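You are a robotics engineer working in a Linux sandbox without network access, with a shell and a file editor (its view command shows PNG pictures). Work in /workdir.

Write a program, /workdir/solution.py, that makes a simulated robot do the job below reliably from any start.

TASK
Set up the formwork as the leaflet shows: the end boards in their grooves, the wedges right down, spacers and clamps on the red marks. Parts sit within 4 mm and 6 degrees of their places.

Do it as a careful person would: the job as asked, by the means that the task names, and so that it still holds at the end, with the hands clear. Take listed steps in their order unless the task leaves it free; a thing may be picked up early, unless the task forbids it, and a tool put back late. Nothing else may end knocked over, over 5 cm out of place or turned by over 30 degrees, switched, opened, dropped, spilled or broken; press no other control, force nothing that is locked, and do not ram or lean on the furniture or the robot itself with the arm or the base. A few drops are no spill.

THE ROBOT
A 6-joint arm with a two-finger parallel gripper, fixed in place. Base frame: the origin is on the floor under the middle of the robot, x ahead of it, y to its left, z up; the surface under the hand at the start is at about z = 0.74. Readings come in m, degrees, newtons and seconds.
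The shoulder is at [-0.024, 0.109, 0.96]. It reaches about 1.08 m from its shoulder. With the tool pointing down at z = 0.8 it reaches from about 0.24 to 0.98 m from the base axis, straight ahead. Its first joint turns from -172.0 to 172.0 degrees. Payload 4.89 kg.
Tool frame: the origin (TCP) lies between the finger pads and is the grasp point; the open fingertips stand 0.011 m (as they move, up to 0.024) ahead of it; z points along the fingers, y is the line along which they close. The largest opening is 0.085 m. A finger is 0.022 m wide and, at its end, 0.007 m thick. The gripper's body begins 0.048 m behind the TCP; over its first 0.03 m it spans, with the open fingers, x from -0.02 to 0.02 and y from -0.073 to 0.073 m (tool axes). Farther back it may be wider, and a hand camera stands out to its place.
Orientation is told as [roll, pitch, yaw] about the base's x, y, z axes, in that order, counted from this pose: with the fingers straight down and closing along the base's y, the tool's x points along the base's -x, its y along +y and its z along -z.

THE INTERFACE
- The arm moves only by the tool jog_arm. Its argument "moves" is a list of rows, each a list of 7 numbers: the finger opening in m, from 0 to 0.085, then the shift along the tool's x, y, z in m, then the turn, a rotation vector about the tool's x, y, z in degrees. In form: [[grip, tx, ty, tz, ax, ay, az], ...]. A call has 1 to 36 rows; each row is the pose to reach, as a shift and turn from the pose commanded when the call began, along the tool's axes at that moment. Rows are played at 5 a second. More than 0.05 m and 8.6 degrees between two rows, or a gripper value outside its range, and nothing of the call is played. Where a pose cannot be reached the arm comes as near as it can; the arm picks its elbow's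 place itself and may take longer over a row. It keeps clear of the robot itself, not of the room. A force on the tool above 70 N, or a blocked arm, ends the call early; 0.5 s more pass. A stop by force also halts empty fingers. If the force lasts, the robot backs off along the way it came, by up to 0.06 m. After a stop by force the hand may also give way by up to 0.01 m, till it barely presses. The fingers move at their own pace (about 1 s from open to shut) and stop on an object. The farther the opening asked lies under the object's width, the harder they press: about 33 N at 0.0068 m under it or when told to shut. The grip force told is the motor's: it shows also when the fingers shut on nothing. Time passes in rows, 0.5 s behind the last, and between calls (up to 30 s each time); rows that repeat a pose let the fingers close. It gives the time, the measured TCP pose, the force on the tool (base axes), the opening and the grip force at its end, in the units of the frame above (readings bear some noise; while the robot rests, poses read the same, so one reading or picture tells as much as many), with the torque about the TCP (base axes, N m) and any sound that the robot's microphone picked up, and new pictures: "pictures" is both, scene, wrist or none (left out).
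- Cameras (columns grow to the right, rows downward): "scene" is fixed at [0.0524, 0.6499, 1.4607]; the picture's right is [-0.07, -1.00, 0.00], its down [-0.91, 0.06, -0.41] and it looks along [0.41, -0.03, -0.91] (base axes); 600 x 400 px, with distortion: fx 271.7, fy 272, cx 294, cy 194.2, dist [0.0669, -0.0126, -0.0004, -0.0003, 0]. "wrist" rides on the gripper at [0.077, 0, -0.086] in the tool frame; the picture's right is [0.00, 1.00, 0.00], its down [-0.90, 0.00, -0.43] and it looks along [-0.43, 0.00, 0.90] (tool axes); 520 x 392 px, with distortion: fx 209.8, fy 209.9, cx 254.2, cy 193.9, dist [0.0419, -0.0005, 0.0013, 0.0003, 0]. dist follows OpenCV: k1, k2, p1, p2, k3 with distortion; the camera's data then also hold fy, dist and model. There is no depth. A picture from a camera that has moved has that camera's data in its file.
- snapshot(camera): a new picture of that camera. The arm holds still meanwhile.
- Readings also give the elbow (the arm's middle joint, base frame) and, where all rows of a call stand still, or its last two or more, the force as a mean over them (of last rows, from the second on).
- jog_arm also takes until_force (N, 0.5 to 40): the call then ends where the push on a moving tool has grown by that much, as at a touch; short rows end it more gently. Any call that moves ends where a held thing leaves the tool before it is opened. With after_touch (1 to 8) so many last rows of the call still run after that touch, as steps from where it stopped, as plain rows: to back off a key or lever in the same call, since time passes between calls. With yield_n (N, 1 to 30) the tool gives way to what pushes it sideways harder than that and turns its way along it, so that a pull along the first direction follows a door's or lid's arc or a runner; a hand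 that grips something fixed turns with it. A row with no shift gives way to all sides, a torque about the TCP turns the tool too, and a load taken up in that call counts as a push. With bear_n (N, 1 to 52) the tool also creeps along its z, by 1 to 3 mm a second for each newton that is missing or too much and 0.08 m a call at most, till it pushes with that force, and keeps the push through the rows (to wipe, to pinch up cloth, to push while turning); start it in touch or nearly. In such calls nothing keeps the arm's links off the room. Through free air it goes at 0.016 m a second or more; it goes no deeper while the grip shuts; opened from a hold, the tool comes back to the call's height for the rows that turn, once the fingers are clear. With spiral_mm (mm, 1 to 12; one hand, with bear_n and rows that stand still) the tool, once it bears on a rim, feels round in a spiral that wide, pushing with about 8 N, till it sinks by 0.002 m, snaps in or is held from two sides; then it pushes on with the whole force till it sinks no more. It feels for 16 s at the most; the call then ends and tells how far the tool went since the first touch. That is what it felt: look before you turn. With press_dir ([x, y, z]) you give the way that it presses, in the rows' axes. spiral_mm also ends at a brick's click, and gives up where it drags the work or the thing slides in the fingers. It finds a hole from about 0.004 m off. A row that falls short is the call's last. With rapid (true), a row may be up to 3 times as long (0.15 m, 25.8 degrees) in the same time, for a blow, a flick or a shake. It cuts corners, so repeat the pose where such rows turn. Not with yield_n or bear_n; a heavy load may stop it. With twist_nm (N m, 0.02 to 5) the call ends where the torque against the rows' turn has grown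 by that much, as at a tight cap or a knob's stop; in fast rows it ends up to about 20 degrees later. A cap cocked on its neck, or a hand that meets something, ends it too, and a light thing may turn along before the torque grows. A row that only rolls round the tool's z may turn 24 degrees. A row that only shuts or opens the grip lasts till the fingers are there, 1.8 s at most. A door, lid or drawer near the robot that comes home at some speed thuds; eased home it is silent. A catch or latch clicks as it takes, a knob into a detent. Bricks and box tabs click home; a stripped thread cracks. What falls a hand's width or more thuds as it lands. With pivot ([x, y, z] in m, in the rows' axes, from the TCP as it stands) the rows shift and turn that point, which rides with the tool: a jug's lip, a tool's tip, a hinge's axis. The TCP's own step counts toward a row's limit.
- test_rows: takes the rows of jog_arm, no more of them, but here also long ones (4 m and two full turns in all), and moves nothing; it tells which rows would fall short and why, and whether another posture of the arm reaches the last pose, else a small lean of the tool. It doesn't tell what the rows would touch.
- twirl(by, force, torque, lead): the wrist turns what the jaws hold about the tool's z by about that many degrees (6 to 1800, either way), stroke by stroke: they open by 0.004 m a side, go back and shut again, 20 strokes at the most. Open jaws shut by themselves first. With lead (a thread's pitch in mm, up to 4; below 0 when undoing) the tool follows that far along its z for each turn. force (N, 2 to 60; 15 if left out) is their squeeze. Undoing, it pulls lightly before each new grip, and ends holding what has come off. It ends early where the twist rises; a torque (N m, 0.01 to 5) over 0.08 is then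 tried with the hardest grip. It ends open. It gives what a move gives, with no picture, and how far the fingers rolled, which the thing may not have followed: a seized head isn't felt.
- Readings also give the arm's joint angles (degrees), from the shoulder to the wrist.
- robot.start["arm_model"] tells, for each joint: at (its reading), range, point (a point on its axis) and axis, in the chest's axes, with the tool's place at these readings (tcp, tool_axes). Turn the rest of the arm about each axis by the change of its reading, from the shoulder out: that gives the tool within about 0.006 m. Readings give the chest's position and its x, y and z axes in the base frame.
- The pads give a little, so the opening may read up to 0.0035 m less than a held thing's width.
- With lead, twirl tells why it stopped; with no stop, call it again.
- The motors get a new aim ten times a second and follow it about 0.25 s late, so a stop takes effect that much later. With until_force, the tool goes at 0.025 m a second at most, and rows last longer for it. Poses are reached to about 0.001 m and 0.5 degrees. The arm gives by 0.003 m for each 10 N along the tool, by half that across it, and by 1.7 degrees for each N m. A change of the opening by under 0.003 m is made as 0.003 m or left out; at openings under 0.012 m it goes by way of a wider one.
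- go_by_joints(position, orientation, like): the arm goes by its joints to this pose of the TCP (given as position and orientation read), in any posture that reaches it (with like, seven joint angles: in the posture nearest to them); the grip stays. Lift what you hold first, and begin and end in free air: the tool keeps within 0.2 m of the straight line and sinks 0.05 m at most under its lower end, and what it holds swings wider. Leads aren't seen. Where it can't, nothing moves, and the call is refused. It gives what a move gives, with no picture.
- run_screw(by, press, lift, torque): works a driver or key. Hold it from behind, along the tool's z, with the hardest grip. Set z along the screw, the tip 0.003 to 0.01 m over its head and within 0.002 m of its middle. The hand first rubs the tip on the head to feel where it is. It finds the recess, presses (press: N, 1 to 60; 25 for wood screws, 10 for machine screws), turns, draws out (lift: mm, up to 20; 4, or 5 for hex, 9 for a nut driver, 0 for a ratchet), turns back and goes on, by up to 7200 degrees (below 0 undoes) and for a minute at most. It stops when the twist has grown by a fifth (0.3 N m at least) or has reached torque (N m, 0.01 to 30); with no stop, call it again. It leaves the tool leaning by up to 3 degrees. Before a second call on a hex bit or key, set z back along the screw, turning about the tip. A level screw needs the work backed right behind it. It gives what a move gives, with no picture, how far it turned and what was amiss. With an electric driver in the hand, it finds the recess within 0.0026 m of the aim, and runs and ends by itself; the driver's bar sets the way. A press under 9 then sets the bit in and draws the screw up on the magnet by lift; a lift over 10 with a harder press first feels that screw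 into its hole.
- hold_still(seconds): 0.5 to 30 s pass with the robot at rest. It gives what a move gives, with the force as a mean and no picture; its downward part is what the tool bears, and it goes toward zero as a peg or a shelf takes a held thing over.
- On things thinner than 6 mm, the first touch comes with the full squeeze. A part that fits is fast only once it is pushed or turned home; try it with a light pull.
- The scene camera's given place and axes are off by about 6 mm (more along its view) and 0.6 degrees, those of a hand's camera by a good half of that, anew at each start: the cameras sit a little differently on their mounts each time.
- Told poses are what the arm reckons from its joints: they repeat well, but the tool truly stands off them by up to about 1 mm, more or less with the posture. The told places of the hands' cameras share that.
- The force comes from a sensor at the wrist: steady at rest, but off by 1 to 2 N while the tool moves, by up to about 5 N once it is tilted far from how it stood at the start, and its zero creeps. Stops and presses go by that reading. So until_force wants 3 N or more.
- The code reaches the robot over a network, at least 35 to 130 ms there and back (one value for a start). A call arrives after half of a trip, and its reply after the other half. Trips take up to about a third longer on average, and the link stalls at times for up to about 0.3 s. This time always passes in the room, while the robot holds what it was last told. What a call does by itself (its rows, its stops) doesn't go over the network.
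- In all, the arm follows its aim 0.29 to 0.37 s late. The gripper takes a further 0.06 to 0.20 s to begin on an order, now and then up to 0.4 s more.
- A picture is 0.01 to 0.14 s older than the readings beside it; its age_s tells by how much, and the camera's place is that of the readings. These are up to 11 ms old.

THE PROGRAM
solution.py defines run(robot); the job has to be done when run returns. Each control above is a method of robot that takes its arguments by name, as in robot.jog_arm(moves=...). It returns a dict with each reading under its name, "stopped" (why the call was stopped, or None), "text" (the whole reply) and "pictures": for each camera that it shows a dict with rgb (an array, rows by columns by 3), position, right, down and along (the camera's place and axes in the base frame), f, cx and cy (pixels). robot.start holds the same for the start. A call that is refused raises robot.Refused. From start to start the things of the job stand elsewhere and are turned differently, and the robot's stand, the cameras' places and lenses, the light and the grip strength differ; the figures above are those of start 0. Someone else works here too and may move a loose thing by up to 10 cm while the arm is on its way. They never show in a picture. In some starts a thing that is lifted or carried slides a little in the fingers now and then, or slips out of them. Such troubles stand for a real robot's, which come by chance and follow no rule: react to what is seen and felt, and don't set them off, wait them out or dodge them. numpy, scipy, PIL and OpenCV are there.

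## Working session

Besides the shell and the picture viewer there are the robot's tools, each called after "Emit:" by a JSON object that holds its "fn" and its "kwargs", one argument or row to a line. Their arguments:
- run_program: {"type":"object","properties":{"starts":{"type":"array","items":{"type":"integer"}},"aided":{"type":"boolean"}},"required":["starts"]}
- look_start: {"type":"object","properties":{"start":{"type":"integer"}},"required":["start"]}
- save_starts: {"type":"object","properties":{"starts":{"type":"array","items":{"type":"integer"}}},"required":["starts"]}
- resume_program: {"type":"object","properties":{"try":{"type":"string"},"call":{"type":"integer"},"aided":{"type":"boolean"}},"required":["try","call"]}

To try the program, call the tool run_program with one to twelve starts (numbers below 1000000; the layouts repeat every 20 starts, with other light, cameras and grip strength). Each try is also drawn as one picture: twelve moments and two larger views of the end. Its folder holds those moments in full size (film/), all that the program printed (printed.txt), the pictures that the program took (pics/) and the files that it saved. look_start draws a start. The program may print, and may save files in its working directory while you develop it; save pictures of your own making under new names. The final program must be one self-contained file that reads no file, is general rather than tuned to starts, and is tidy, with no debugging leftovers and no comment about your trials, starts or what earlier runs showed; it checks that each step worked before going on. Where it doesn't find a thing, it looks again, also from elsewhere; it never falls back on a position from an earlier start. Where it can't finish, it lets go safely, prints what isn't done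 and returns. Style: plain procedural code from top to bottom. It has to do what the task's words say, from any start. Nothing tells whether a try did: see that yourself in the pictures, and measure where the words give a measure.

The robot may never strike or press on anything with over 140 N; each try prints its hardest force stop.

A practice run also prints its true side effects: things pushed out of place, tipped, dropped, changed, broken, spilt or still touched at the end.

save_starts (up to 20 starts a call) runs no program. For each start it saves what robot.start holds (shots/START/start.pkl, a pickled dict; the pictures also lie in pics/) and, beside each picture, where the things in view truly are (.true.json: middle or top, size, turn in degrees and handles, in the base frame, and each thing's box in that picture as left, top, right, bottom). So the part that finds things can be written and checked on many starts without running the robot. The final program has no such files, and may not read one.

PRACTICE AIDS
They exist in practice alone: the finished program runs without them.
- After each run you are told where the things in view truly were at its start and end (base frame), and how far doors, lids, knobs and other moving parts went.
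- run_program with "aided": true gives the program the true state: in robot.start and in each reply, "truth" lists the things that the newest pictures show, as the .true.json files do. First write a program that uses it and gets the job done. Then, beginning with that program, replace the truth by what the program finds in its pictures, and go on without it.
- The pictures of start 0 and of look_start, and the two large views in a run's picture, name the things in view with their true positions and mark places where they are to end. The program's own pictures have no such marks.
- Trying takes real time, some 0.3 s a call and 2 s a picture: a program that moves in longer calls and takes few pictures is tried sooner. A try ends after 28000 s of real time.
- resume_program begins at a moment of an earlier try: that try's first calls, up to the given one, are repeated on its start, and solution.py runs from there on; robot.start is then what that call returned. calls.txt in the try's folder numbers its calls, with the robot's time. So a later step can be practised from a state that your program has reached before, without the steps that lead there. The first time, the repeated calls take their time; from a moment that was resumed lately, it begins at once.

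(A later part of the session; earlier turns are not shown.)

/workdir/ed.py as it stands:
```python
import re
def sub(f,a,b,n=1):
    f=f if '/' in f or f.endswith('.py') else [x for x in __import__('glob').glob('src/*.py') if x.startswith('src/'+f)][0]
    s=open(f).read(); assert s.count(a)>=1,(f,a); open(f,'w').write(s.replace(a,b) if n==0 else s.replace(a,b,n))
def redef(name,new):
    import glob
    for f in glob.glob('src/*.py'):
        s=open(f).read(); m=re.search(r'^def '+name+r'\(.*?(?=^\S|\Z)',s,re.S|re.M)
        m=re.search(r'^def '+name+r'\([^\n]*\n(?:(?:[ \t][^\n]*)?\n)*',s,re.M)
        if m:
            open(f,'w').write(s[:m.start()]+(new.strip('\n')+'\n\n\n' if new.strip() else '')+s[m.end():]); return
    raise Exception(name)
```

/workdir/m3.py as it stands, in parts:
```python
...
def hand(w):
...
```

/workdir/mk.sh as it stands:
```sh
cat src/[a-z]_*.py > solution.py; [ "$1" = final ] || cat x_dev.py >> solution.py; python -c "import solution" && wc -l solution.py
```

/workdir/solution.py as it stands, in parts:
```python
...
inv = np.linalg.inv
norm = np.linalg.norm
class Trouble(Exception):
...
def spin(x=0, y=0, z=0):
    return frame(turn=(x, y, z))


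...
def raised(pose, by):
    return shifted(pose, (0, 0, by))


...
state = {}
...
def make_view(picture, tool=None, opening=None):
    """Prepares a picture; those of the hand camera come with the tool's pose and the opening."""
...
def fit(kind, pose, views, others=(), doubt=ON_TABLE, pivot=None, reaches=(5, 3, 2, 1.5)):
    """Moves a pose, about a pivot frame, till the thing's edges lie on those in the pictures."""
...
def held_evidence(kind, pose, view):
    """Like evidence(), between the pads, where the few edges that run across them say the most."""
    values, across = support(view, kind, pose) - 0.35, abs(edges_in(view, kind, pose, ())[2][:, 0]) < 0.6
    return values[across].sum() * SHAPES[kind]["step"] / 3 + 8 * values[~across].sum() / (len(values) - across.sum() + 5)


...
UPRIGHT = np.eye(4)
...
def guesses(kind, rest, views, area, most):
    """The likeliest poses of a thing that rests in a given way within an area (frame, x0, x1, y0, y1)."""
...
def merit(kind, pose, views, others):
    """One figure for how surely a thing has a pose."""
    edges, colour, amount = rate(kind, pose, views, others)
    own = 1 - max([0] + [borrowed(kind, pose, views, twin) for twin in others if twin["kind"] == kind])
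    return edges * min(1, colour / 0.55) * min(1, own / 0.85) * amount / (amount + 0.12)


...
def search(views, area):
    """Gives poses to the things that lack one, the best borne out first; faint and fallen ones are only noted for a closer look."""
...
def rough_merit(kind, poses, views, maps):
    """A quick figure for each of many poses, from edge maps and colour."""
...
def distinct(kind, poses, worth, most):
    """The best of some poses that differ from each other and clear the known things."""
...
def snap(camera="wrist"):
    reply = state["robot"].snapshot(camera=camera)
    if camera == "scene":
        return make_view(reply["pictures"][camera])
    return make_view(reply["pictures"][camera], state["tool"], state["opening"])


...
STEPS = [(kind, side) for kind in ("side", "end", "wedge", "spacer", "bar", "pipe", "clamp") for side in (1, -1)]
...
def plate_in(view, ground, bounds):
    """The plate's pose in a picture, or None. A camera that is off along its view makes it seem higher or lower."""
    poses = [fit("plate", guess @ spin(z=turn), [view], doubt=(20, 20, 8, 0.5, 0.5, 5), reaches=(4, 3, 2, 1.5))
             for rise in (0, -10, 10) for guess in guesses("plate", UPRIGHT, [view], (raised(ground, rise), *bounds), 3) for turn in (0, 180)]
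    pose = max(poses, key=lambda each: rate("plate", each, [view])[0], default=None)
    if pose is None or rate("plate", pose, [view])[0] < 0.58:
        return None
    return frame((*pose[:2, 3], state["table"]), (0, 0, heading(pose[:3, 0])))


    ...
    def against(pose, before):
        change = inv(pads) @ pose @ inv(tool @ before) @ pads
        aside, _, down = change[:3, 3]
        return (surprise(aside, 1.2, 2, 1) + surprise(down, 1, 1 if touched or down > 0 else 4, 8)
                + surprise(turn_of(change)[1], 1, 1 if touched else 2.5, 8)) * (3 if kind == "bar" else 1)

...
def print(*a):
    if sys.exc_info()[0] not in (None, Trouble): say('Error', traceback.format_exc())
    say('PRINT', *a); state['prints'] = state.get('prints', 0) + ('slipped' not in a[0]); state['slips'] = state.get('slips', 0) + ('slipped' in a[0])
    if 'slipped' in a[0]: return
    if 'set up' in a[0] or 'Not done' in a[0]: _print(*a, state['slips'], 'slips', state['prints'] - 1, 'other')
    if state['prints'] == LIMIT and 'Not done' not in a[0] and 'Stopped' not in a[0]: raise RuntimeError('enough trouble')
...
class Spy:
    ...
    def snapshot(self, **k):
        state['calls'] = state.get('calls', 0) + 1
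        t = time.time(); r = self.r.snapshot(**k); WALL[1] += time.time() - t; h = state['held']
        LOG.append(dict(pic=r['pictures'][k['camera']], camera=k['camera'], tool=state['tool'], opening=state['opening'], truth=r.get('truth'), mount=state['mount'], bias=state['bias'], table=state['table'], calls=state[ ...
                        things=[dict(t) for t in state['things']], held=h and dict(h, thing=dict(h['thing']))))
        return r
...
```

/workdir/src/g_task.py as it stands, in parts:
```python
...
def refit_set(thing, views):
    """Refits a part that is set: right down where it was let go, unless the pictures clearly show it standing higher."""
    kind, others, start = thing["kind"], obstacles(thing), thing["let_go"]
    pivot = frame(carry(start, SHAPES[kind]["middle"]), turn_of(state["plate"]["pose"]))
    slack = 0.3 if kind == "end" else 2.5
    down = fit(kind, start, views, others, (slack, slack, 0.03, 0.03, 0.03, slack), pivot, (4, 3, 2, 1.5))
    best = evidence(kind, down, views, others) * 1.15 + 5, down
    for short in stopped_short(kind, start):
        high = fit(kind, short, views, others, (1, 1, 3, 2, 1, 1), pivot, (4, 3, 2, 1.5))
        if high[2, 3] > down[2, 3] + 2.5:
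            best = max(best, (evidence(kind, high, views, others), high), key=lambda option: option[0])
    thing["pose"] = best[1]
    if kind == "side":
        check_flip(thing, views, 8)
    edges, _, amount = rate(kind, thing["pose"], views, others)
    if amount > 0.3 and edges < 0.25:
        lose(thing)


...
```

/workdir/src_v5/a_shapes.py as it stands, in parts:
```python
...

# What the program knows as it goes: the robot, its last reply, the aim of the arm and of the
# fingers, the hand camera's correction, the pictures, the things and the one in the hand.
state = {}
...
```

```bash
cd /workdir && cat > e1.py <<'E'
from ed import *
sub('g','if amount > 0.3 and edges < 0.25:','if amount > 0.3 and edges < 0.44:')
E
python e1.py; cat mkres.py; sed -n 50,62p runs/028_start200/calls.txt | cut -c1-150
```

```text
# usage: mkres.py 011_start10 [picture index]  -> solution.py that resumes with that knowledge
import sys,os,pickle,numpy as np
run=sys.argv[1]; D=pickle.load(open(f'runs/{run}/log.pkl','rb')); i=int(sys.argv[2]) if len(sys.argv)>2 else -1
e=D['log'][i]; things=D['things'] if i==-1 else e['things']
os.system('sh mk.sh'); exec(open('src/a_shapes.py').read())
learn_arm(pickle.load(open(f"shots/{int(run.split('start')[1])%20}/start.pkl",'rb')))
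def lit(x):
    if isinstance(x,np.ndarray): return f'np.array({x.tolist()})'
    if isinstance(x,dict): return '{'+', '.join(f'{k!r}: {lit(v)}' for k,v in x.items())+'}'
    if isinstance(x,list): return '['+', '.join(map(lit,x))+']'
    return repr(float(x)) if isinstance(x,np.floating) else repr(x)
open('solution.py','a').write(f'''
def learn_arm(start): state.update({lit(dict(arm=state['arm'],mount=e['mount'],bias=e['bias'],table=e['table']))})
def survey():
    state['things'] = {lit(things)}; state['plate'] = state['things'][0]
    for t in state['things']: t.setdefault('searches', 0); t.setdefault('drags', 0)
def note(reply, _note=note):
    return _note(reply if 'position' in reply else state['robot'].jog_arm(moves=[[0.085, 0, 0, 0, 0, 0, 0]]))
''')
print('call',e['calls']); os.system(f'tail -2 runs/{run}/calls.txt | cut -c1-150')
50 144.2 s jog_arm
51 147.0 s jog_arm
52 148.3 s jog_arm
53 149.6 s jog_arm
54 151.2 s jog_arm
55 156.7 s jog_arm
56 156.8 s snapshot
57 158.8 s jog_arm
58 158.9 s snapshot
59 162.3 s jog_arm
60 162.3 s snapshot
61 164.4 s jog_arm
62 164.5 s snapshot
```

```bash
cd /workdir && sed -i 's/^DROPS = .*/DROPS = 0/; s/^MOVES = .*/MOVES = 0/' x_dev.py && python mkres.py 028_start200 21
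```

```text
2063 solution.py
695 1841.3 s jog_arm
696 1841.4 s snapshot
call 58
```

Emit:
{"fn": "resume_program", "kwargs": {
  "try": "028_start200",
  "call": 58,
  "aided": true
}}

```text
start 200: the program ran to its end; ended at 774 s after 296 calls; force stops 0; side effects: none; picture: runs/029_start200/film.png
truly, at the start (base frame, m): side board middle [0.273, 0.756, 0.775], turned 45.0 degrees; end board middle [0.61, 0.39, 0.775], turned 23.0 degrees; oak wedge middle [0.669, 0.561, 0.782], turned 147.0 degrees; bar spacer middle [0.455, 0.18, 0.753], turned 57.0 degrees; reinforcing bar middle [0.149, 0.889, 0.757], turned -52.0 degrees; duct pipe middle [0.554, 0.341, 0.775], turned 18.0 degrees; form clamp middle [0.687, 0.277, 0.761], turned -42.0 degrees; side board middle [0.344, 0.895, 0.775], turned 48.0 degrees; end board middle [0.645, 0.45, 0.775], turned 47.0 degrees; oak wedge middle [0.878, 0.571, 0.782], turned -133.0 degrees; bar spacer middle [0.469, 0.353, 0.753], turned -40.0 degrees; reinforcing bar middle [0.174, 0.856, 0.757], turned -52.0 degrees; duct pipe middle [0.738, 0.143, 0.775], turned 109.0 degrees; form clamp middle [0.741, 0.269, 0.761], turned -48.0 degrees
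truly, at the end (base frame, m): side board middle [0.475, 0.631, 0.796], turned -45.0 degrees; end board middle [0.342, 0.675, 0.796], turned -45.0 degrees; oak wedge middle [0.402, 0.503, 0.804], turned 135.0 degrees; bar spacer middle [0.493, 0.525, 0.774], turned 45.0 degrees; reinforcing bar middle [0.414, 0.569, 0.783], turned 45.0 degrees; duct pipe middle [0.406, 0.611, 0.796], turned 49.0 degrees; form clamp middle [0.371, 0.647, 0.824], turned -45.0 degrees; side board middle [0.387, 0.543, 0.796], turned 135.0 degrees; end board middle [0.519, 0.499, 0.796], turned 135.0 degrees; oak wedge middle [0.346, 0.557, 0.804], turned -45.0 degrees; bar spacer middle [0.37, 0.647, 0.774], turned 45.0 degrees; reinforcing bar middle [0.449, 0.604, 0.783], turned 45.0 degrees; duct pipe middle [0.456, 0.563, 0.796], turned 154.0 degrees; form clamp middle [0.492, 0.526, 0.824], turned -45.0 degrees; leaflet middle [0.663, 0.779, 0.873], turned -42.0 degrees; bar rack middle [0.162, 0.872, 0.75], turned -52.0 degrees
The formwork is set up. 0 slips 0 other
```

```bash
cd /workdir && head -40 runs/029_start200/trace.txt | cut -c1-150; cat src/a_shapes.py | sed -n 1,94p
```

```text
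[159 c0 p0] === fill ('side', -1)
[159 c0 p0] take side [-280.3  156.7   35.1] up[-0.0, -0.0, 1.0] cost 3.1 grasp [ 3.7 -0.  71.8] slant 15 20.8 36.8
[175 c9 p2]   taken 20.9 29.8 [-0.6  1.4 -1.9]
[184 c13 p4]   lined [-0.3 -0.1  0.1] goal ('side', -1) slant 15
[186 c14 p4]   steer 1 [ 0.4 -0.4 -0.4][-0.1 -0.1  0.2]
[189 c15 p4]   lower 0.4 [-0.1  0.7  0.4][-0.2 -0.1  0.3] [ 0.1  0.  -2.2]
[200 c21 p6]   inspect side ('side', 1) [-3.8  0.6  7.8][-0.4  2.9 -0. ]
[200 c21 p6]   inspect side ('side', -1) [-0.1 -1.6  0. ][  -0.     0.  -179.7]
[200 c21 p6] === fill ('side', 1)
[200 c21 p6] take side [ 2.  61.7 63.6] up[-0.05, -0.01, 1.0] cost 1.1 grasp [-0.   0.  72.3] slant 3 20.8 36.8
[219 c28 p7]   taken 20.9 29.8 [ 0.2  0.4 -2.4]
[221 c30 p8]   lined [-0.2 -0.   0. ] goal ('side', 1) slant 0
[225 c32 p8]   steer 2 [-0.1 -0.3 -0.1][-0.1 -0.2 -0.1]
[228 c33 p8]   lower -0.1 [-0.2  0.4 -0.1][-0.1  0.2 -0. ] [ 0.1  0.  -1.7]
[239 c39 p10]   inspect side ('side', 1) [0.  0.4 0. ][-0.  -0.  -0.2]
[239 c39 p10] === fill ('side', -1)
[239 c39 p10] take side [ -0.1 -64.2  56. ] up[0.0, -0.0, 1.0] cost 0.9 grasp [ 0.  -0.  72.3] slant 0 20.8 36.8
[258 c46 p11]   taken 20.9 30.1 [-0.4 -0.3 -2.4]
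[269 c51 p13]   lined [-0.   0.2 -0.1] goal ('side', -1) slant 0
[274 c54 p13]   steer 3 [-0.5 -0.1 -0.1][-0.2  0.2  0.1]
[278 c55 p13]   lower 0.7 [-0.5 -0.7  0.7][-0.3  0.2  0.1] [ 0.  -0.1 -1.6]
[288 c61 p15] === fill ('end', 1)
[288 c61 p15] take end [247.1  53.8  34.7] up[0.0, 0.0, 1.0] cost 0.4 grasp [-0.   0.  72.5] slant 0 14.8 30.8
[304 c68 p16]   taken 14.9 29.5 [-0.2  0.3 -1.1]
[311 c72 p18]   lined [-0.4 -0.1 -0. ] goal ('end', 1) slant 0
[313 c73 p18]   steer 1 [ 0.2 -0.4  0.3][0.  0.  0.2]
[321 c74 p18]   lower -0.2 [ 0.8 -0.1 -0.2][ 0.  -0.1  0.2] [-0.3  0.   0.6]
[328 c80 p20]   inspect end ('end', 1) [-1.4  0.7 -0.2][ 0.1  0.  -0. ]
[328 c80 p20] === fill ('end', -1)
[328 c80 p20] take end [264.8 -13.1  34.7] up[-0.0, -0.0, 1.0] cost 0.5 grasp [-0.   0.  72.5] slant 0 14.8 30.8
[344 c87 p21]   taken 14.9 29.7 [-0.7  0.  -1.1]
[350 c91 p23]   lined [-0.3 -0.3  0.1] goal ('end', -1) slant 0
[352 c92 p23]   steer 1 [ 0.5 -0.1  0.4][-0.  -0.1 -0.2]
[360 c93 p23]   lower -0.7 [ 0.7  0.3 -0.7][-0.  -0.2 -0.2] [-0.4  0.3  0.2]
[369 c99 p25]   inspect end ('end', -1) [-1.5  0.1  0.2][ 0.1  0.  -0.1]
[369 c99 p25] === fill ('wedge', 1)
[369 c99 p25] take wedge [186.3 150.3  41.9] up[0.0, 0.0, 1.0] cost 4.7 grasp [ 0.  -5.3 86.2] slant 8 35 51
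[383 c106 p26]   taken 34.8 29.9 [ 0.  -0.6 -0.4]
[389 c110 p28]   lined [ 0.  -0.3  0. ] goal ('wedge', 1) slant 4
[394 c113 p28]   steer 3 [ 0.7 -0.  -0.7][-0.2 -0.1 -0.1]
"""Sets up the practice formwork in the order of the leaflet.

Parts are found by matching their edges in the hand camera's pictures. Lengths are in mm,
angles in degrees and poses are 4 x 4 frames in the robot's base frame. The plate's frame has
its origin on the table between the pins, x along the side boards and y toward the back rail.
"""
from functools import cache
from itertools import permutations
from math import acos, asin, atan2, cos, degrees, hypot, sin

import cv2
import numpy as np
from scipy.spatial import ConvexHull
from scipy.spatial.transform import Rotation

inv = np.linalg.inv
norm = np.linalg.norm


class Trouble(Exception):
    """A step did not work out."""


# A picture that shows too little can also leave a fit without data.
FAILURES = (Trouble, ValueError, IndexError)


# ---------------------------------------------------------------- frames

def frame(shift=(0, 0, 0), turn=(0, 0, 0)):
    pose = np.eye(4)
    pose[:3, :3] = Rotation.from_rotvec(turn, degrees=True).as_matrix()
    pose[:3, 3] = shift
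    return pose


def spin(x=0, y=0, z=0):
    return frame(turn=(x, y, z))


def shifted(pose, by):
    pose = pose.copy()
    pose[:3, 3] += by
    return pose


def raised(pose, by):
    return shifted(pose, (0, 0, by))


def carry(pose, points):
    return np.asarray(points) @ pose[:3, :3].T + pose[:3, 3]


def turn_of(pose):
    return Rotation.from_matrix(pose[:3, :3]).as_rotvec(degrees=True)


def is_near(pose, other, shift, turn):
    return norm(pose[:3, 3] - other[:3, 3]) < shift and norm(turn_of(inv(pose) @ other)) < turn


def heading(vector):
    return np.degrees(np.arctan2(vector[1], vector[0]))


def wrap(angle):
    return (angle + 180) % 360 - 180


# ---------------------------------------------------------------- shapes

def extrude(profile, axis, start, end):
    profile = np.array(profile, float)
    return np.vstack([np.insert(profile, axis, start, 1), np.insert(profile, axis, end, 1)])


def box(x0, x1, y0, y1, z0, z1):
    return extrude([(x0, y0), (x1, y0), (x1, y1), (x0, y1)], 2, z0, z1)


def circle(radius, centre=(0, 0), corners=24):
    angle = np.arange(corners) * 2 * np.pi / corners
    return np.c_[np.cos(angle), np.sin(angle)] * radius + centre


def at_height(outline, z):
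    return np.insert(np.array(outline, float), 2, z, 1)


def planes_of(corners):
    return np.unique(ConvexHull(corners).equations.round(6), axis=0)
```

```bash
cd /workdir && sed -n 215,280p src/a_shapes.py; cat src/b_vision.py src/e_plan.py
```

```text
        profile = np.vstack([circle(radius * 1.1, start, 8), circle(radius * 1.1, end, 8)])
        pieces += [extrude(profile * (s, 1), 0, -half, half) for s in BOTH]
    tip = fingertip(opening)
    return pieces + [box(-11, 11, s * opening / 2, s * (opening / 2 + 7), tip - 37.5, tip) for s in BOTH]


@cache
def hand_balls(opening):
    """Balls (x, y, z, radius) that fill the fingers, the gripper's body and the camera."""
    balls = [(0, 0, -90, 38), (0, -35, -88, 22), (0, 35, -88, 22), (0, 0, -125, 42), (0, 0, -165, 44), (0, 0, -205, 48),
             (84, 0, -100, 28), (58, 0, -118, 20)]
    for start, end, radius, half in finger_links(opening):
        for y, z in np.linspace(start, end, int(norm(end - start) / (1.5 * radius)) + 2):
            balls += [(x, s * y, z, radius) for s in BOTH for x in np.linspace(radius - half, half - radius, int(half / radius) + 1)]
    balls += [(x, s * (opening / 2 + y), fingertip(opening), 0) for s in BOTH for x in (-11, 0, 11) for y in (0, 7)]
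    return np.array(balls)


def learn_arm(start):
    """Takes the arm's lengths from its model: a base joint, a planar arm and an offset wrist."""
    model = start["arm_model"]
    point = (np.array(model["point"]) + start["chest position"]) * 1000
    axis = np.array(model["axis"])
    tool = (np.array(model["tcp"]) + start["chest position"]) * 1000
    state["arm"] = dict(
        base=point[0], upper=norm(np.cross(point[3] - point[1], axis[1])), fore=norm(np.cross(point[4] - point[3], axis[1])),
        offset=(point[5] - point[0]) @ axis[1], wrist=norm(np.cross(point[6] - point[4], axis[1]) @ axis[6]),
        hand=(tool - point[5]) @ axis[6])


def posture(tool):
    """The arm's swing, wrist roll, elbow bend and link balls at a tool pose; None if out of reach."""
    arm = state["arm"]
    wrist = tool[:3, 3] - arm["hand"] * tool[:3, 2]
    x, y, z = wrist - arm["base"]
    if hypot(x, y) < 330:
        return None
    swing = atan2(y, x) - asin(arm["offset"] / hypot(x, y))
    plane = np.array([[cos(swing), sin(swing), 0], [-sin(swing), cos(swing), 0], [0, 0, 1]])
    axes = plane @ tool[:3, :3]
    if hypot(axes[0, 2], axes[2, 2]) < 0.4:
        return None
    link = np.array([-axes[2, 2], 0, axes[0, 2]]) / hypot(axes[0, 2], axes[2, 2])
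    ahead, up = plane[0, :2] @ (x, y) - arm["wrist"] * link[0], z - arm["wrist"] * link[2]
    span, upper, fore = hypot(ahead, up), arm["upper"], arm["fore"]
    bend = degrees(acos(max(-1, min(1, (span ** 2 - upper ** 2 - fore ** 2) / (2 * upper * fore)))))
    roll = degrees(atan2(link @ axes[:, 1], -link @ axes[:, 0]))
    if not 20 < bend < 150 or abs(roll) > 165:
        return None
    rise = atan2(up, ahead) + acos((span ** 2 + upper ** 2 - fore ** 2) / (2 * span * upper))
    elbow, end = np.array([upper * cos(rise), 0, upper * sin(rise)]), np.array([ahead, 0, up])
    meets_body = swing > 0 and elbow[0] * sin(swing) < -75
    if meets_body or degrees(atan2(link[2], link[0]) - atan2(up - elbow[2], ahead - elbow[0])) > 105:
        return None
    centres = [wrist, wrist - arm["wrist"] * link @ plane, *arm["base"] + (elbow + np.outer((0.5, 0.75, 1), end - elbow)) @ plane]
    return dict(swing=degrees(swing), roll=roll, bend=bend, balls=np.column_stack([centres, (62, 62, 58, 58, 58)]))


# ---------------------------------------------------------------- pictures

def make_view(picture, tool=None, opening=None):
    """Prepares a picture; those of the hand camera come with the tool's pose and the opening."""
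    told = np.eye(4)
    told[:3, :3] = Rotation.from_matrix(np.c_[picture["right"], picture["down"], picture["along"]]).as_matrix()
    told[:3, 3] = np.array(picture["position"]) * 1000
    image = cv2.GaussianBlur(picture["rgb"].astype(np.float32), (0, 0), 0.7)
    view = dict(told=told, tool=tool, image=image, focal=np.array([picture["f"], picture.get("fy", picture["f"])]),
                centre=np.array([picture["cx"], picture["cy"]]), dist=picture.get("dist", np.zeros(5)))
    level = image.mean(2) + 25
    dx, dy = (cv2.Sobel(image, -1, *order) / 8 / level[..., None] for order in ((1, 0), (0, 1)))
    xx, yy, xy = (dx * dx).sum(2), (dy * dy).sum(2), (dx * dy).sum(2)
    view["grain"] = float(np.sqrt(np.percentile(xx + yy, 30)))
    view["grid"] = np.dstack([xx - yy, 2 * xy]) / (xx + yy + (2 * view["grain"] + 0.025) ** 2)[..., None]
    view["free"] = np.zeros(level.shape, np.uint8)
    view["free"][4:-4, 4:-4] = 1
    if tool is not None:
        for piece in hand_pieces(opening):
            blank(view, carry(tool, piece), 5)
    chroma = -np.diff(np.log(image + 6), axis=2)
    grey = (abs(chroma) < 0.2).all(2) & (view["free"] > 0)
    chroma -= np.median(chroma[grey], axis=0) if grey.any() else 0
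    # Where glare clips the red of wood, its yellowness stands in for it.
    clipped = image[..., 0] > 240
    chroma[clipped, 0] = np.maximum(chroma[clipped, 0], np.minimum(chroma[clipped, 1], 0.25))
    view["chroma"] = chroma
    return view


def camera_of(view):
    return view["told"] if view["tool"] is None else view["told"] @ state["mount"]


def project(view, points):
    """The pixels of points; those behind or far beside the camera fall outside the picture."""
    local = carry(inv(camera_of(view)), points)
    x, y = np.moveaxis(local[..., :2] / np.maximum(local[..., 2:], 1), -1, 0).clip(-30, 30)
    square = np.minimum(x * x + y * y, 3.5)
    k1, k2, p1, p2, k3 = view["dist"]
    radial = 1 + square * (k1 + square * (k2 + square * k3))
    bent = np.stack([x * radial + 2 * p1 * x * y + p2 * (square + 2 * x * x),
                     y * radial + p1 * (square + 2 * y * y) + 2 * p2 * x * y], -1)
    return np.where(local[..., 2:] > 1, bent * view["focal"] + view["centre"], -1e4)


def blank(view, corners, margin):
    """Leaves what a convex piece covers out of a picture."""
    pixels = project(view, corners)
    pixels = pixels[pixels[:, 0] > -9e3]
    if len(pixels):
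        outline = cv2.convexHull(pixels.round().astype(np.int32))
        cv2.fillConvexPoly(view["free"], outline, 0)
        cv2.polylines(view["free"], [outline], True, 0, 2 * margin)


def lookup(image, pixels, method=cv2.INTER_LINEAR):
    pixels = np.asarray(pixels, np.float32)
    if pixels.ndim == 2:
        return lookup(image, pixels[None], method)[0]
    return cv2.remap(image, pixels, None, method)


def hidden(eye, points, solids):
    """Which points a solid hides from the eye."""
    covered = np.zeros(len(points), bool)
    for planes in solids:
        near = planes[:, :3] @ eye + planes[:, 3] + 0.3
        far = points @ planes[:, :3].T + planes[:, 3] + 0.3
        share = near / np.where(near == far, 1e-9, near - far)
        enter = np.where((near > 0) & (far <= 0), share, 0).max(1)
        leave = np.where((near <= 0) & (far > 0), share, 1).min(1)
        covered |= (enter < leave) & ~((near > 0) & (far > 0)).any(1)
    return covered


def in_sight(view, kind, pose, points, others):
    """The indices of those points of a thing, given in its own frame, that a picture shows."""
    shape, eye = SHAPES[kind], camera_of(view)[:3, 3]
    world = carry(pose, points)
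    seen = np.flatnonzero(lookup(view["free"], project(view, world), cv2.INTER_NEAREST))
    if len(seen):
        seen = seen[~hidden(carry(inv(pose), eye), points[seen], shape["solids"])]
    ray = carry(pose, shape["middle"]) - eye
    for other in others:
        body = SHAPES[other["kind"]]
        aside = carry(other["pose"], body["middle"]) - eye
        share = np.clip(aside @ ray / (ray @ ray), 0, 1)
        if len(seen) and norm(aside - share * ray) < body["radius"] + shape["radius"]:
            back = inv(other["pose"])
            seen = seen[~hidden(carry(back, eye), carry(back, world[seen]), body["solids"])]
    return seen


def edges_in(view, kind, pose, others):
    """A thing's visible edge points, with their pixels and the edges' normals in the picture."""
    shape = SHAPES[kind]
    toward = carry(inv(pose), camera_of(view)[:3, 3]) - shape["edge"]
    outline = np.flatnonzero(np.einsum("nij,nj->ni", shape["flanks"], toward).prod(1) <= 0)
    seen = outline[in_sight(view, kind, pose, shape["edge"][outline], others)]
    points = carry(pose, shape["edge"][seen])
    pixels = project(view, points)
    along = project(view, points + shape["along"][seen] @ pose[:3, :3].T) - pixels
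    length = norm(along, axis=1)
    clear = length * norm(toward[seen], axis=1) > 0.25 * view["focal"][0]
    return points[clear], pixels[clear], along[clear][:, ::-1] * (-1, 1) / length[clear, None]


def measure(view, kind, pose, others, reach):
    """Rows of (point, pixels per mm across the edge, pixels to the picture's edge, weight)."""
    points, pixels, normal = edges_in(view, kind, pose, others)
    if not len(points):
        return np.zeros((0, 8))
    steps = np.arange(-reach - 1, reach + 1.01, 0.5)
    line = pixels[:, None] + steps[:, None] * normal[:, None]
    profile = np.mean([lookup(view["image"], line + s * normal[:, None, ::-1] * (-1, 1), cv2.INTER_CUBIC) for s in (-1, 0, 1)], axis=0)
    slope = norm(profile[:, 2:] - profile[:, :-2], axis=2)
    before, here, after, steps = slope[:, :-2], slope[:, 1:-1], slope[:, 2:], steps[2:-2]
    strength = here / (profile[:, 2:-2].mean(2) + 25)
    peak = (here > before) & (here >= after) & (strength > view["grain"] + 0.012)
    worth = peak * np.sqrt(strength.clip(0, 0.3)) * np.exp(-1.5 * (steps / reach) ** 2)
    best = np.arange(len(points)), worth.argmax(1)
    across = steps[best[1]] + 0.25 * (before[best] - after[best]) / np.minimum(before[best] - 2 * here[best] + after[best], -1e-6)
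    gain = np.stack([((project(view, points + unit) - pixels) * normal).sum(1) for unit in np.eye(3)], 1)
    weight = np.minimum(strength[best] / (4 * view["grain"] + 0.08), 1)
    return np.c_[points, gain, across, weight][peak[best]]


def levers(rows, pivot):
    """How the edges move in the picture as a thing shifts along and turns about a frame's axes."""
    gain, axes = rows[:, 3:6], pivot[:3, :3]
    return np.c_[gain @ axes, np.radians(np.cross(rows[:, :3] - pivot[:3, 3], gain) @ axes)]


def settle(slopes, rows, so_far, doubt, reach):
    """One robust least squares step; the changes so far are held back by how much they are in doubt."""
    prior = 1 / np.square(doubt)
    step = np.zeros(len(prior))
    for scale in (0.6, 0.4, 0.3, 0.2):
        weight = rows[:, 7] / (1 + ((rows[:, 6] - slopes @ step) / (scale * reach)) ** 2)
        step = np.linalg.solve((slopes.T * weight) @ slopes + np.diag(prior), slopes.T @ (weight * rows[:, 6]) - prior * so_far)
    return step


ON_TABLE = (20, 20, 0.15, 0.02, 0.02, 10)
ANY_WAY = (5, 5, 5, 5, 5, 5)


def fit(kind, pose, views, others=(), doubt=ON_TABLE, pivot=None, reaches=(5, 3, 2, 1.5)):
    """Moves a pose, about a pivot frame, till the thing's edges lie on those in the pictures."""
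    if pivot is None:
        pivot = frame(carry(pose, SHAPES[kind]["middle"]))
    start, change = inv(pivot) @ pose, np.zeros(6)
    for reach in reaches:
        rows = np.vstack([measure(view, kind, pose, others, reach) for view in views])
        change += settle(levers(rows, shifted(pivot, pivot[:3, :3] @ change[:3])), rows, change, doubt, reach)
        pose = pivot @ frame(change[:3], change[3:]) @ start
    return pose


def fit_held(kind, pose, view, pads, doubt, reaches):
    """Like fit(), between the pads. Edges that run along the pads say nothing sure of a slide between them."""
    start, change = inv(pads) @ pose, np.zeros(6)
    for reach in reaches:
        rows = measure(view, kind, pose, (), reach)
        slopes = levers(rows, shifted(pads, pads[:3, :3] @ change[:3]))
        slopes[abs(slopes[:, 1]) > 0.6 * norm(slopes[:, :3], axis=1), ::2] *= 0.1
        change += settle(slopes, rows, change, doubt, reach)
        pose = pads @ frame(change[:3], change[3:]) @ start
    return pose


def held_evidence(kind, pose, view):
    """Like evidence(), between the pads, where the few edges that run across them say the most."""
    values, across = support(view, kind, pose) - 0.35, abs(edges_in(view, kind, pose, ())[2][:, 0]) < 0.6
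    return values[across].sum() * SHAPES[kind]["step"] / 3 + 8 * values[~across].sum() / (len(values) - across.sum() + 5)


def rows_from_afar(view, pose):
    """Rows like those of measure() for a plate that may lie many pixels off in a picture."""
    fits = [fit("plate", shifted(pose, (x, y, 0)), [view], (), (10, 10, 10, 0.2, 0.2, 1), reaches=(4, 3, 2))
            for x in (-7, 0, 7) for y in (-7, 0, 7)]
    seen = max(fits, key=lambda each: support(view, "plate", each).sum())
    rows = measure(view, "plate", seen, (), 2)
    rows[:, 6] += (rows[:, 3:6] * (rows[:, :3] - carry(pose @ inv(seen), rows[:, :3]))).sum(1)
    return rows


def calibrate(plate, views):
    """Finds the hand camera's true place on its mount together with the plate's pose."""
    change, start = np.zeros(12), plate["pose"]
    doubt = (20, 20, 3, 0.05, 0.05, 5, 4, 4, 4, 0.5, 0.5, 0.5)
    for reach in (20, 10, 3, 2, 1.5, 1.5):
        rows = [rows_from_afar(view, plate["pose"]) if reach > 5 else measure(view, "plate", plate["pose"], (), reach) for view in views]
        slopes = np.vstack([np.c_[levers(part, plate["pose"]), -levers(part, camera_of(view))] for part, view in zip(rows, views)])
        change += settle(slopes, np.vstack(rows), change, doubt, reach)
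        plate["pose"] = start @ frame(change[:3], change[3:6])
        state["mount"] = frame(change[6:9], change[9:])


def reading_bias(views):
    """The constant level shift between the tool's readings and the frame in which the camera's places are told."""
    slopes = np.vstack([np.c_[view["tool"][:3, :3], np.eye(3, 2)] for view in views])
    seen = np.concatenate([view["told"][:3, 3] - view["tool"][:3, 3] for view in views])
    return np.r_[np.linalg.lstsq(slopes, seen, rcond=None)[0][3:], 0]


def drift(view, things, others):
    """The small move that lays things of known pose on their edges in one picture."""
    pivot = frame((*view["tool"][:2, 3], state["table"] + RIM))
    change, move = np.zeros(6), np.eye(4)
    for reach in (3, 2, 1.5):
        moved = [dict(kind=thing["kind"], pose=move @ thing["pose"]) for thing in things]
        rows = np.vstack([measure(view, thing["kind"], thing["pose"], [*others, *(each for each in moved if each is not thing)], reach)
                          for thing in moved])
        change += settle(levers(rows, pivot), rows, change, (0.5, 0.5, 0.15, 0.02, 0.02, 0.15), reach)
        move = pivot @ frame(change[:3], change[3:]) @ inv(pivot)
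    return move


def support(view, kind, pose, others=()):
    """For each visible edge point, how clearly the picture has such an edge there (-1 to 1)."""
    _, pixels, normal = edges_in(view, kind, pose, others)
    if not len(pixels):
        return np.zeros(0)
    x, y = normal.T
    return (lookup(view["grid"], pixels) * np.c_[x * x - y * y, 2 * x * y]).sum(1)


# ---------------------------------------------------------------- planning grasps

# Where a part can be held: the point, the axis along which the fingers close, the width there,
# how far the fingertips may reach past the point, and what speaks against that hold.
HOLDS = dict(
    side=[((x, 0, 58), "y", 20.8, (10, 4), abs(x) / 12) for x in (0, -20, 20)],
    end=[((x, 0, 58), "y", 14.8, (10, 4), abs(x) / 10) for x in (0, -15, 15, -30, 30)],
    wedge=[((0, y, 73), "x", 35, (10, 4), abs(y) / 6) for y in (0, -4, 4, -7, 7)] + [((0, 0, 77), "y", 19.5, (8, 3), 4)],
    spacer=[((x, 0, 19), "y", 22, (7, 3), abs(x) / 5) for x in (0, -8, 8, -15, 15, -24, 24, -40, 40)],
    bar=[((x, 0, 0), "y", 10.4, (7, 3), abs(x) / 12) for x in (0, -15, 15, -35, 35)],
    pipe=[((0, 0, 56), "y", 25, (10, 4), 0)],
    clamp=[((x, 0, 36), "y", 19.4, (8, 3), abs(x) / 10) for x in (0, -15, 15)])

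# Further holds, from all round, for a part that has fallen.
ODD_HOLDS = dict(
    side=[((x, 0, 35), "z", 69.8, (7, 3, -1), abs(x) / 7) for x in (0, -15, 15, -35, 35, -60, 60, -90, 90)]
    + [((x, 0, 58), "y", 20.8, (10, 4), abs(x) / 7) for x in (-50, 50, -90, 90)],
    end=[((x, 0, 35), "z", 69.5, (5, 2, -1), abs(x) / 10) for x in (0, -20, 20, -40, 40)]
    + [((x, 0, z), "y", 14.8, (10, 4), 3) for x in (-45, 45) for z in (35, 58)],
    wedge=[((0, 0, z), "x", 35, (5, 1), 2 + abs(z - 50) ** 3 / 9000) for z in (8, 18, 30, 40, 50, 60, 70, 80, 86)]
    + [((0, 0, z), "y", 11.3 + z / 8.5, (12, 6), 3) for z in (35, 55, 72)],
    spacer=[((x, 0, 13.5), axis, width, (9, 5, 1), abs(x) / 10) for x in (0, -41, 41) for axis, width in (("y", 22), ("z", 27))],
    bar=[((x, 0, 0), "y", 10.4, (7, 3), abs(x) / 8) for x in (-60, 60, -90, 90)],
    pipe=[((0, 0, z), "y", 25, (10, 6, 2), 1) for z in (35, 50)],
    clamp=[((x, 0, 36), axis, width, (7, 3, -1), abs(x) / 8) for x in (0, -15, 15, -35, 35, -55, 55) for axis, width in (("y", 19.4), ("z", 11.9))])
CLOSING = dict(x=spin(z=90), y=UPRIGHT, z=spin(x=90))

# The turns about its middle that leave a part looking the same.
SAME = dict(
    side=[UPRIGHT, spin(y=180)], end=[UPRIGHT, spin(z=180), spin(x=180), spin(y=180)],
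    wedge=[UPRIGHT, spin(z=180)], spacer=[UPRIGHT, spin(z=180)], clamp=[UPRIGHT, spin(z=180)],
    bar=[spin(z=flip) @ spin(x=roll) for flip in (0, 180) for roll in range(0, 360, 4)],
    pipe=[spin(x=flip) @ spin(z=turn) for flip in (0, 180) for turn in range(0, 360, 15)])

# Tilting the hand this far lets its camera see the end face of the part in the fingers.
TILT = dict(clamp=15)

LOOK = 85.0
RELEASE = 8.0


def alike(kind, pose):
    middle = frame(SHAPES[kind]["middle"])
    return [pose @ middle @ turn @ inv(middle) for turn in SAME[kind]]


def slant(tool):
    return degrees(acos(max(-1, min(1, -tool[2, 2]))))


def slant_cost(tool):
    return slant(tool) / 15 + (slant(tool) / 30) ** 2


def pose_cost(tools, opening, things):
    """What speaks against some tool poses: tight gaps, a stretched arm, a twisted wrist."""
    least = 6.0
    for tool in tools:
        least = clearance(tool, opening, things, limit=least)
        if least < 1.2 or any(is_near(tool, barred, 15, 10) for barred in state["barred"]):
            return np.inf
    joints = [posture(tool) for tool in tools]
    bend, roll = min(each["bend"] for each in joints), max(abs(each["roll"]) for each in joints)
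    return (6 - least) ** 2 / 3 + max(0, 32 - bend) / 5 + roll / 200 + max(0, roll - 145) / 8


def best_setting(in_hand, width, goals, things):
    """Of some goals, the one that suits a hold best, as (cost, goal); the goal is None if none does."""
    back = inv(in_hand)
    tools = np.array([goal["pose"] for goal in goals]) @ back
    options = [(goals[index]["cost"] + slant_cost(tools[index]), index) for index in np.flatnonzero(tools[:, 2, 2] < -0.35)]
    best = np.inf, None
    for cost, index in sorted(options):
        if cost >= best[0]:
            break
        goal, tool = goals[index], tools[index]
        way = [shifted(tool, goal["way"] * goal["hover"] * share) for share in (0, 1.0, 0.5)]
        cost += pose_cost(way + [backed(tool, 30)], width + RELEASE, things)
        if cost < best[0] and posture(raised(way[1], 30)):
            best = cost, goal
    return best


@cache
def grasps_of(kind, odd):
    """The ways to hold a part, as (cost, the tool's pose in the part, width, openings in which the hand clears the part)."""
    part, grasps = [dict(kind=kind, pose=UPRIGHT)], []
    for point, axis, width, depths, cost in (ODD_HOLDS if odd else HOLDS)[kind]:
        for tilt in range(-180, 180, 15) if odd else np.arange(-97.5, 98, 7.5):
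            for flip in (0, 180) if kind == "side" or axis == "z" else (0,):
                for depth in depths:
                    grasp = frame(point) @ CLOSING[axis] @ spin(z=flip) @ spin(y=tilt) @ DOWN @ frame((0, 0, depth - fingertip(width)))
                    against = cost + (depths[0] - depth) / 4 + (3 if odd else np.clip(TILT.get(kind, -99) + tilt, 0, 20) * 0.4)
                    openings = [opening for opening in (min(width + 16, 85), width + 11, width + 7)
                                if all(gap(bulk(backed(grasp, by), opening, None), part, 2) > 1.2 for by in (0, 20, 40))]
                    if openings:
                        grasps.append((against, grasp, width, openings))
    return grasps


def best_grasp(thing, goals, bound=np.inf, odd=False, settings=None):
    """The best way to take a thing so that it can be set at one of some goals; None if there is none."""
    kind, others = thing["kind"], obstacles(thing)
    grasps = grasps_of(kind, False) + (grasps_of(kind, True) if odd else [])
    options = [(cost + slant_cost(pose @ grasp), pose, grasp, width, openings) for pose in alike(kind, thing["pose"])
               for cost, grasp, width, openings in grasps if pose[2, :3] @ grasp[:3, 2] < -0.4]
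    best, least = None, min((goal["cost"] for goal in goals), default=np.inf)
    settings = {} if settings is None else settings
    for cost, pose, grasp, width, openings in sorted(options, key=lambda option: option[0]):
        tool = pose @ grasp
        if cost + least >= bound:
            break
        if cost + settings.get(id(grasp), least) >= bound or clearance(tool, width, others, limit=2) < 1.2:
            continue
        if id(grasp) not in settings:
            settings[id(grasp)] = best_setting(inv(grasp), width, goals, others)[0]
        way = [tool, backed(tool, LOOK), backed(tool, 25), backed(tool, 55), raised(tool, 45)]
        for opening in openings:
            total = cost + settings[id(grasp)] + (width + 16 - opening) / 6
            if total < bound and (total := total + pose_cost(way, opening, others)) < bound:
                bound = total
                best = dict(thing=thing, cost=total, turn=inv(thing["pose"]) @ pose, grasp=grasp, width=width, opening=opening)
    return best
```

```bash
cd /workdir && python - <<'E'
import re
p='src/a_shapes.py'; s=open(p).read()
s=s.replace("""# What the program knows as it goes: the robot, its last reply, the aim of the arm and of the
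# fingers, the hand camera's correction, the pictures, the things and the one in the hand.""","""# What the program knows as it goes: the robot, its last reply, the aim of the arm and of the
# fingers, the hand camera's correction, the things and the one in the hand.""")
open(p,'w').write(s)
p='src/c_more.py'; s=open(p).read().lstrip('\n'); open(p,'w').write(s)
import glob
for p in sorted(glob.glob('src/[a-z]_*.py')):
    s=open(p).read().strip('\n')+'\n'+('' if 'g_task' in p else '\n\n')
    open(p,'w').write(s)
E
sh mk.sh final; python - <<'E'
import ast,re,collections
s=open('/workdir/solution.py').read(); t=ast.parse(s)
names=collections.Counter(n.id for n in ast.walk(t) if isinstance(n,ast.Name) and isinstance(n.ctx,ast.Load))
top=[n.name for n in t.body if isinstance(n,(ast.FunctionDef,ast.ClassDef))]+[x.id for n in t.body if isinstance(n,ast.Assign) for x in n.targets if isinstance(x,ast.Name)]+[a.asname or a.name for n in t.body if isinstance(n,(ast.Import,ast.ImportFrom)) for a in n.names]
print('unused top',[n for n in top if not names[n]], 'dups',[n for n,c in collections.Counter(top).items() if c>1])
for f in ast.walk(t):
    if isinstance(f,ast.FunctionDef):
        loads={n.id for n in ast.walk(f) if isinstance(n,ast.Name) and isinstance(n.ctx,ast.Load)}
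        st={n.id for n in ast.walk(f) if isinstance(n,ast.Name) and isinstance(n.ctx,ast.Store)}|{a.arg for a in f.args.args}
        u=[x for x in st-loads if x!='_']
        if u: print('unused in',f.name,u)
print('4+ newlines',len(re.findall(r'\n{4,}',s)))
print('long',[(i+1,len(l)) for i,l in enumerate(s.split('\n')) if len(l)>140])
print([l for l in s.split('\n') if re.search(r'open\(|pickle|truth|TODO|debug|trial|sleep',l)])
print(re.findall(r'.*\bsnap\(.*',s))
E
```

```text
1963 solution.py
unused top ['run'] dups []
4+ newlines 0
long [(682, 144), (792, 144), (886, 141), (1135, 148), (1312, 144), (1443, 142), (1505, 142), (1678, 144)]
[]
['def snap(camera="wrist"):', '            return [snap()]', '        review([snap()])', '    held, view = state["held"], snap()']
```

```bash
cd /workdir && for n in 682 792 886 1135 1312 1443 1505 1678; do sed -n ${n}p solution.py; done; grep -n "ON_TABLE\b" solution.py | head
```

```text
        pose = max((fit(kind, start, near, known, doubt, reaches=reaches) for start in starts), key=lambda each: merit(kind, each, near, known))
        lines.append(ends[between & (depth > 0).all(1) & (ends[..., 2] > state["table"] + 3).all(2) & (norm(ends - spot, axis=3) < 330).all(2)])
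        best = distinct(kind, np.concatenate(batches), np.concatenate([rough_merit(kind, batch, views, blurred) for batch in batches]), most)
    clamp=[((x, 0, 36), axis, width, (7, 3, -1), abs(x) / 8) for x in (0, -15, 15, -35, 35, -55, 55) for axis, width in (("y", 19.4), ("z", 11.9))])
        variants += [(edge @ frame((side * lean / 12, 0, 0), (0, -side * lean, 0)) @ inv(edge) @ pose, 0, lean / 6) for lean in range(6, 25, 3)]
             for rise in (0, -10, 10) for guess in guesses("plate", UPRIGHT, [view], (raised(ground, rise), *bounds), 3) for turn in (0, 180)]
        poses += [fit(kind, home(place), views, known, (2, 2, 0.15, 0.02, 0.02, 2)) for place in STEPS if place[0] == kind and len(areas) > 1]
    return max(poses, key=lambda pose: held_evidence(kind, pose, view) - min(against(pose, held["pose"]), against(pose, held["grasped"]) + 0.5))
417:ON_TABLE = (20, 20, 0.15, 0.02, 0.02, 10)
421:def fit(kind, pose, views, others=(), doubt=ON_TABLE, pivot=None, reaches=(5, 3, 2, 1.5)):
675:    doubt = np.add(ON_TABLE, (0, 0, 3 * (kind == "wedge"), 0, 0, 0))
```

```bash
cd /workdir && cat > e1.py <<'E'
from ed import *
sub('c_find','''        pose = max((fit(kind, start, near, known, doubt, reaches=reaches) for start in starts), key=lambda each: merit(kind, each, near, known))''',
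'''        fits = [fit(kind, start, near, known, doubt, reaches=reaches) for start in starts]
        pose = max(fits, key=lambda each: merit(kind, each, near, known))''')
sub('c_more','''        lines.append(ends[between & (depth > 0).all(1) & (ends[..., 2] > state["table"] + 3).all(2) & (norm(ends - spot, axis=3) < 330).all(2)])''',
'''        at_hand = (ends[..., 2] > state["table"] + 3) & (norm(ends - spot, axis=3) < 330)
        lines.append(ends[between & (depth > 0).all(1) & at_hand.all(2)])''')
sub('c_more','''        best = distinct(kind, np.concatenate(batches), np.concatenate([rough_merit(kind, batch, views, blurred) for batch in batches]), most)''',
'''        worth = np.concatenate([rough_merit(kind, batch, views, blurred) for batch in batches])
        best = distinct(kind, np.concatenate(batches), worth, most)''')
sub('e',''' for x in (0, -15, 15, -35, 35, -55, 55) for axis, width in (("y", 19.4), ("z", 11.9))])''',
''' for x in (0, -15, 15, -35, 35, -55, 55)
           for axis, width in (("y", 19.4), ("z", 11.9))])''')
sub('f',''' @ inv(edge) @ pose, 0, lean / 6) for lean in range(6, 25, 3)]''',''' @ inv(edge) @ pose, 0, lean / 6)
                     for lean in range(6, 25, 3)]''')
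sub('g','''    poses = [fit("plate", guess @ spin(z=turn), [view], doubt=(20, 20, 8, 0.5, 0.5, 5), reaches=(4, 3, 2, 1.5))
             for rise in (0, -10, 10) for guess in guesses("plate", UPRIGHT, [view], (raised(ground, rise), *bounds), 3) for turn in (0, 180)]''',
'''    starts = [guess @ spin(z=turn) for rise in (0, -10, 10)
              for guess in guesses("plate", UPRIGHT, [view], (raised(ground, rise), *bounds), 3) for turn in (0, 180)]
    poses = [fit("plate", start, [view], doubt=(20, 20, 8, 0.5, 0.5, 5), reaches=(4, 3, 2, 1.5)) for start in starts]''')
sub('g','''(2, 2, 0.15, 0.02, 0.02, 2)) for place in STEPS if place[0] == kind and len(areas) > 1]''','''(2, 2, 0.15, 0.02, 0.02, 2))
                  for place in STEPS if place[0] == kind and len(areas) > 1]''')
sub('g','''    return max(poses, key=lambda pose: held_evidence(kind, pose, view) - min(against(pose, held["pose"]), against(pose, held["grasped"]) + 0.5))''',
'''    worth = [held_evidence(kind, pose, view) - min(against(pose, held["pose"]), against(pose, held["grasped"]) + 0.5) for pose in poses]
    return poses[np.argmax(worth)]''')
sub('d','''def snap(camera="wrist"):
    reply = state["robot"].snapshot(camera=camera)
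    if camera == "scene":
        return make_view(reply["pictures"][camera])
    return make_view(reply["pictures"][camera], state["tool"], state["opening"])''','''def snap():
    return make_view(state["robot"].snapshot(camera="wrist")["pictures"]["wrist"], state["tool"], state["opening"])''')
E
python e1.py && sh mk.sh final && awk 'length>140' solution.py; diff <(cat src_v5/[a-z]_*.py) solution.py | head -120; cp solution.py final_a.py
```

```text
1968 solution.py
185c185
< # fingers, the hand camera's correction, the pictures, the things and the one in the hand.
---
> # fingers, the hand camera's correction, the things and the one in the hand.
682c682,683
<         pose = max((fit(kind, start, near, known, doubt, reaches=reaches) for start in starts), key=lambda each: merit(kind, each, near, known))
---
>         fits = [fit(kind, start, near, known, doubt, reaches=reaches) for start in starts]
>         pose = max(fits, key=lambda each: merit(kind, each, near, known))
744,745d744
< 
< 
794c793,794
<         lines.append(ends[between & (depth > 0).all(1) & (ends[..., 2] > state["table"] + 3).all(2) & (norm(ends - spot, axis=3) < 330).all(2)])
---
>         at_hand = (ends[..., 2] > state["table"] + 3) & (norm(ends - spot, axis=3) < 330)
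>         lines.append(ends[between & (depth > 0).all(1) & at_hand.all(2)])
888c888,889
<         best = distinct(kind, np.concatenate(batches), np.concatenate([rough_merit(kind, batch, views, blurred) for batch in batches]), most)
---
>         worth = np.concatenate([rough_merit(kind, batch, views, blurred) for batch in batches])
>         best = distinct(kind, np.concatenate(batches), worth, most)
1087,1091c1088,1089
< def snap(camera="wrist"):
<     reply = state["robot"].snapshot(camera=camera)
<     if camera == "scene":
<         return make_view(reply["pictures"][camera])
<     return make_view(reply["pictures"][camera], state["tool"], state["opening"])
---
> def snap():
>     return make_view(state["robot"].snapshot(camera="wrist")["pictures"]["wrist"], state["tool"], state["opening"])
1137c1135,1136
<     clamp=[((x, 0, 36), axis, width, (7, 3, -1), abs(x) / 8) for x in (0, -15, 15, -35, 35, -55, 55) for axis, width in (("y", 19.4), ("z", 11.9))])
---
>     clamp=[((x, 0, 36), axis, width, (7, 3, -1), abs(x) / 8) for x in (0, -15, 15, -35, 35, -55, 55)
>            for axis, width in (("y", 19.4), ("z", 11.9))])
1314c1313,1314
<         variants += [(edge @ frame((side * lean / 12, 0, 0), (0, -side * lean, 0)) @ inv(edge) @ pose, 0, lean / 6) for lean in range(6, 25, 3)]
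---
>         variants += [(edge @ frame((side * lean / 12, 0, 0), (0, -side * lean, 0)) @ inv(edge) @ pose, 0, lean / 6)
>                      for lean in range(6, 25, 3)]
1444,1445c1444,1446
<     poses = [fit("plate", guess @ spin(z=turn), [view], doubt=(20, 20, 8, 0.5, 0.5, 5), reaches=(4, 3, 2, 1.5))
<              for rise in (0, -10, 10) for guess in guesses("plate", UPRIGHT, [view], (raised(ground, rise), *bounds), 3) for turn in (0, 180)]
---
>     starts = [guess @ spin(z=turn) for rise in (0, -10, 10)
>               for guess in guesses("plate", UPRIGHT, [view], (raised(ground, rise), *bounds), 3) for turn in (0, 180)]
>     poses = [fit("plate", start, [view], doubt=(20, 20, 8, 0.5, 0.5, 5), reaches=(4, 3, 2, 1.5)) for start in starts]
1507c1508,1509
<         poses += [fit(kind, home(place), views, known, (2, 2, 0.15, 0.02, 0.02, 2)) for place in STEPS if place[0] == kind and len(areas) > 1]
---
>         poses += [fit(kind, home(place), views, known, (2, 2, 0.15, 0.02, 0.02, 2))
>                   for place in STEPS if place[0] == kind and len(areas) > 1]
1578a1581,1587
> def stopped_short(kind, pose):
>     """The poses in which a part may have stopped on its way in: part way down, or a side board with one end on a rail."""
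>     if kind == "side":
>         return [pose @ frame((s * 150, 0, 0), (0, s * 2.6, 0)) @ frame((-s * 150, 0, 0)) for s in BOTH]
>     return [raised(pose, rise) for rise in (4, 9, 15) if kind in PRESSED]
> 
> 
1586,1587c1595,1596
<     for rise in (4, 9, 15) if kind in PRESSED else ():
<         high = fit(kind, raised(start, rise), views, others, (1, 1, 3, 2, 1, 1), pivot, (4, 3, 2, 1.5))
---
>     for short in stopped_short(kind, start):
>         high = fit(kind, short, views, others, (1, 1, 3, 2, 1, 1), pivot, (4, 3, 2, 1.5))
1594c1603
<     if amount > 0.3 and edges < 0.25:
---
>     if amount > 0.3 and edges < 0.44:
1673c1682,1683
<     return max(poses, key=lambda pose: held_evidence(kind, pose, view) - min(against(pose, held["pose"]), against(pose, held["grasped"]) + 0.5))
---
>     worth = [held_evidence(kind, pose, view) - min(against(pose, held["pose"]), against(pose, held["grasped"]) + 0.5) for pose in poses]
>     return poses[np.argmax(worth)]
```

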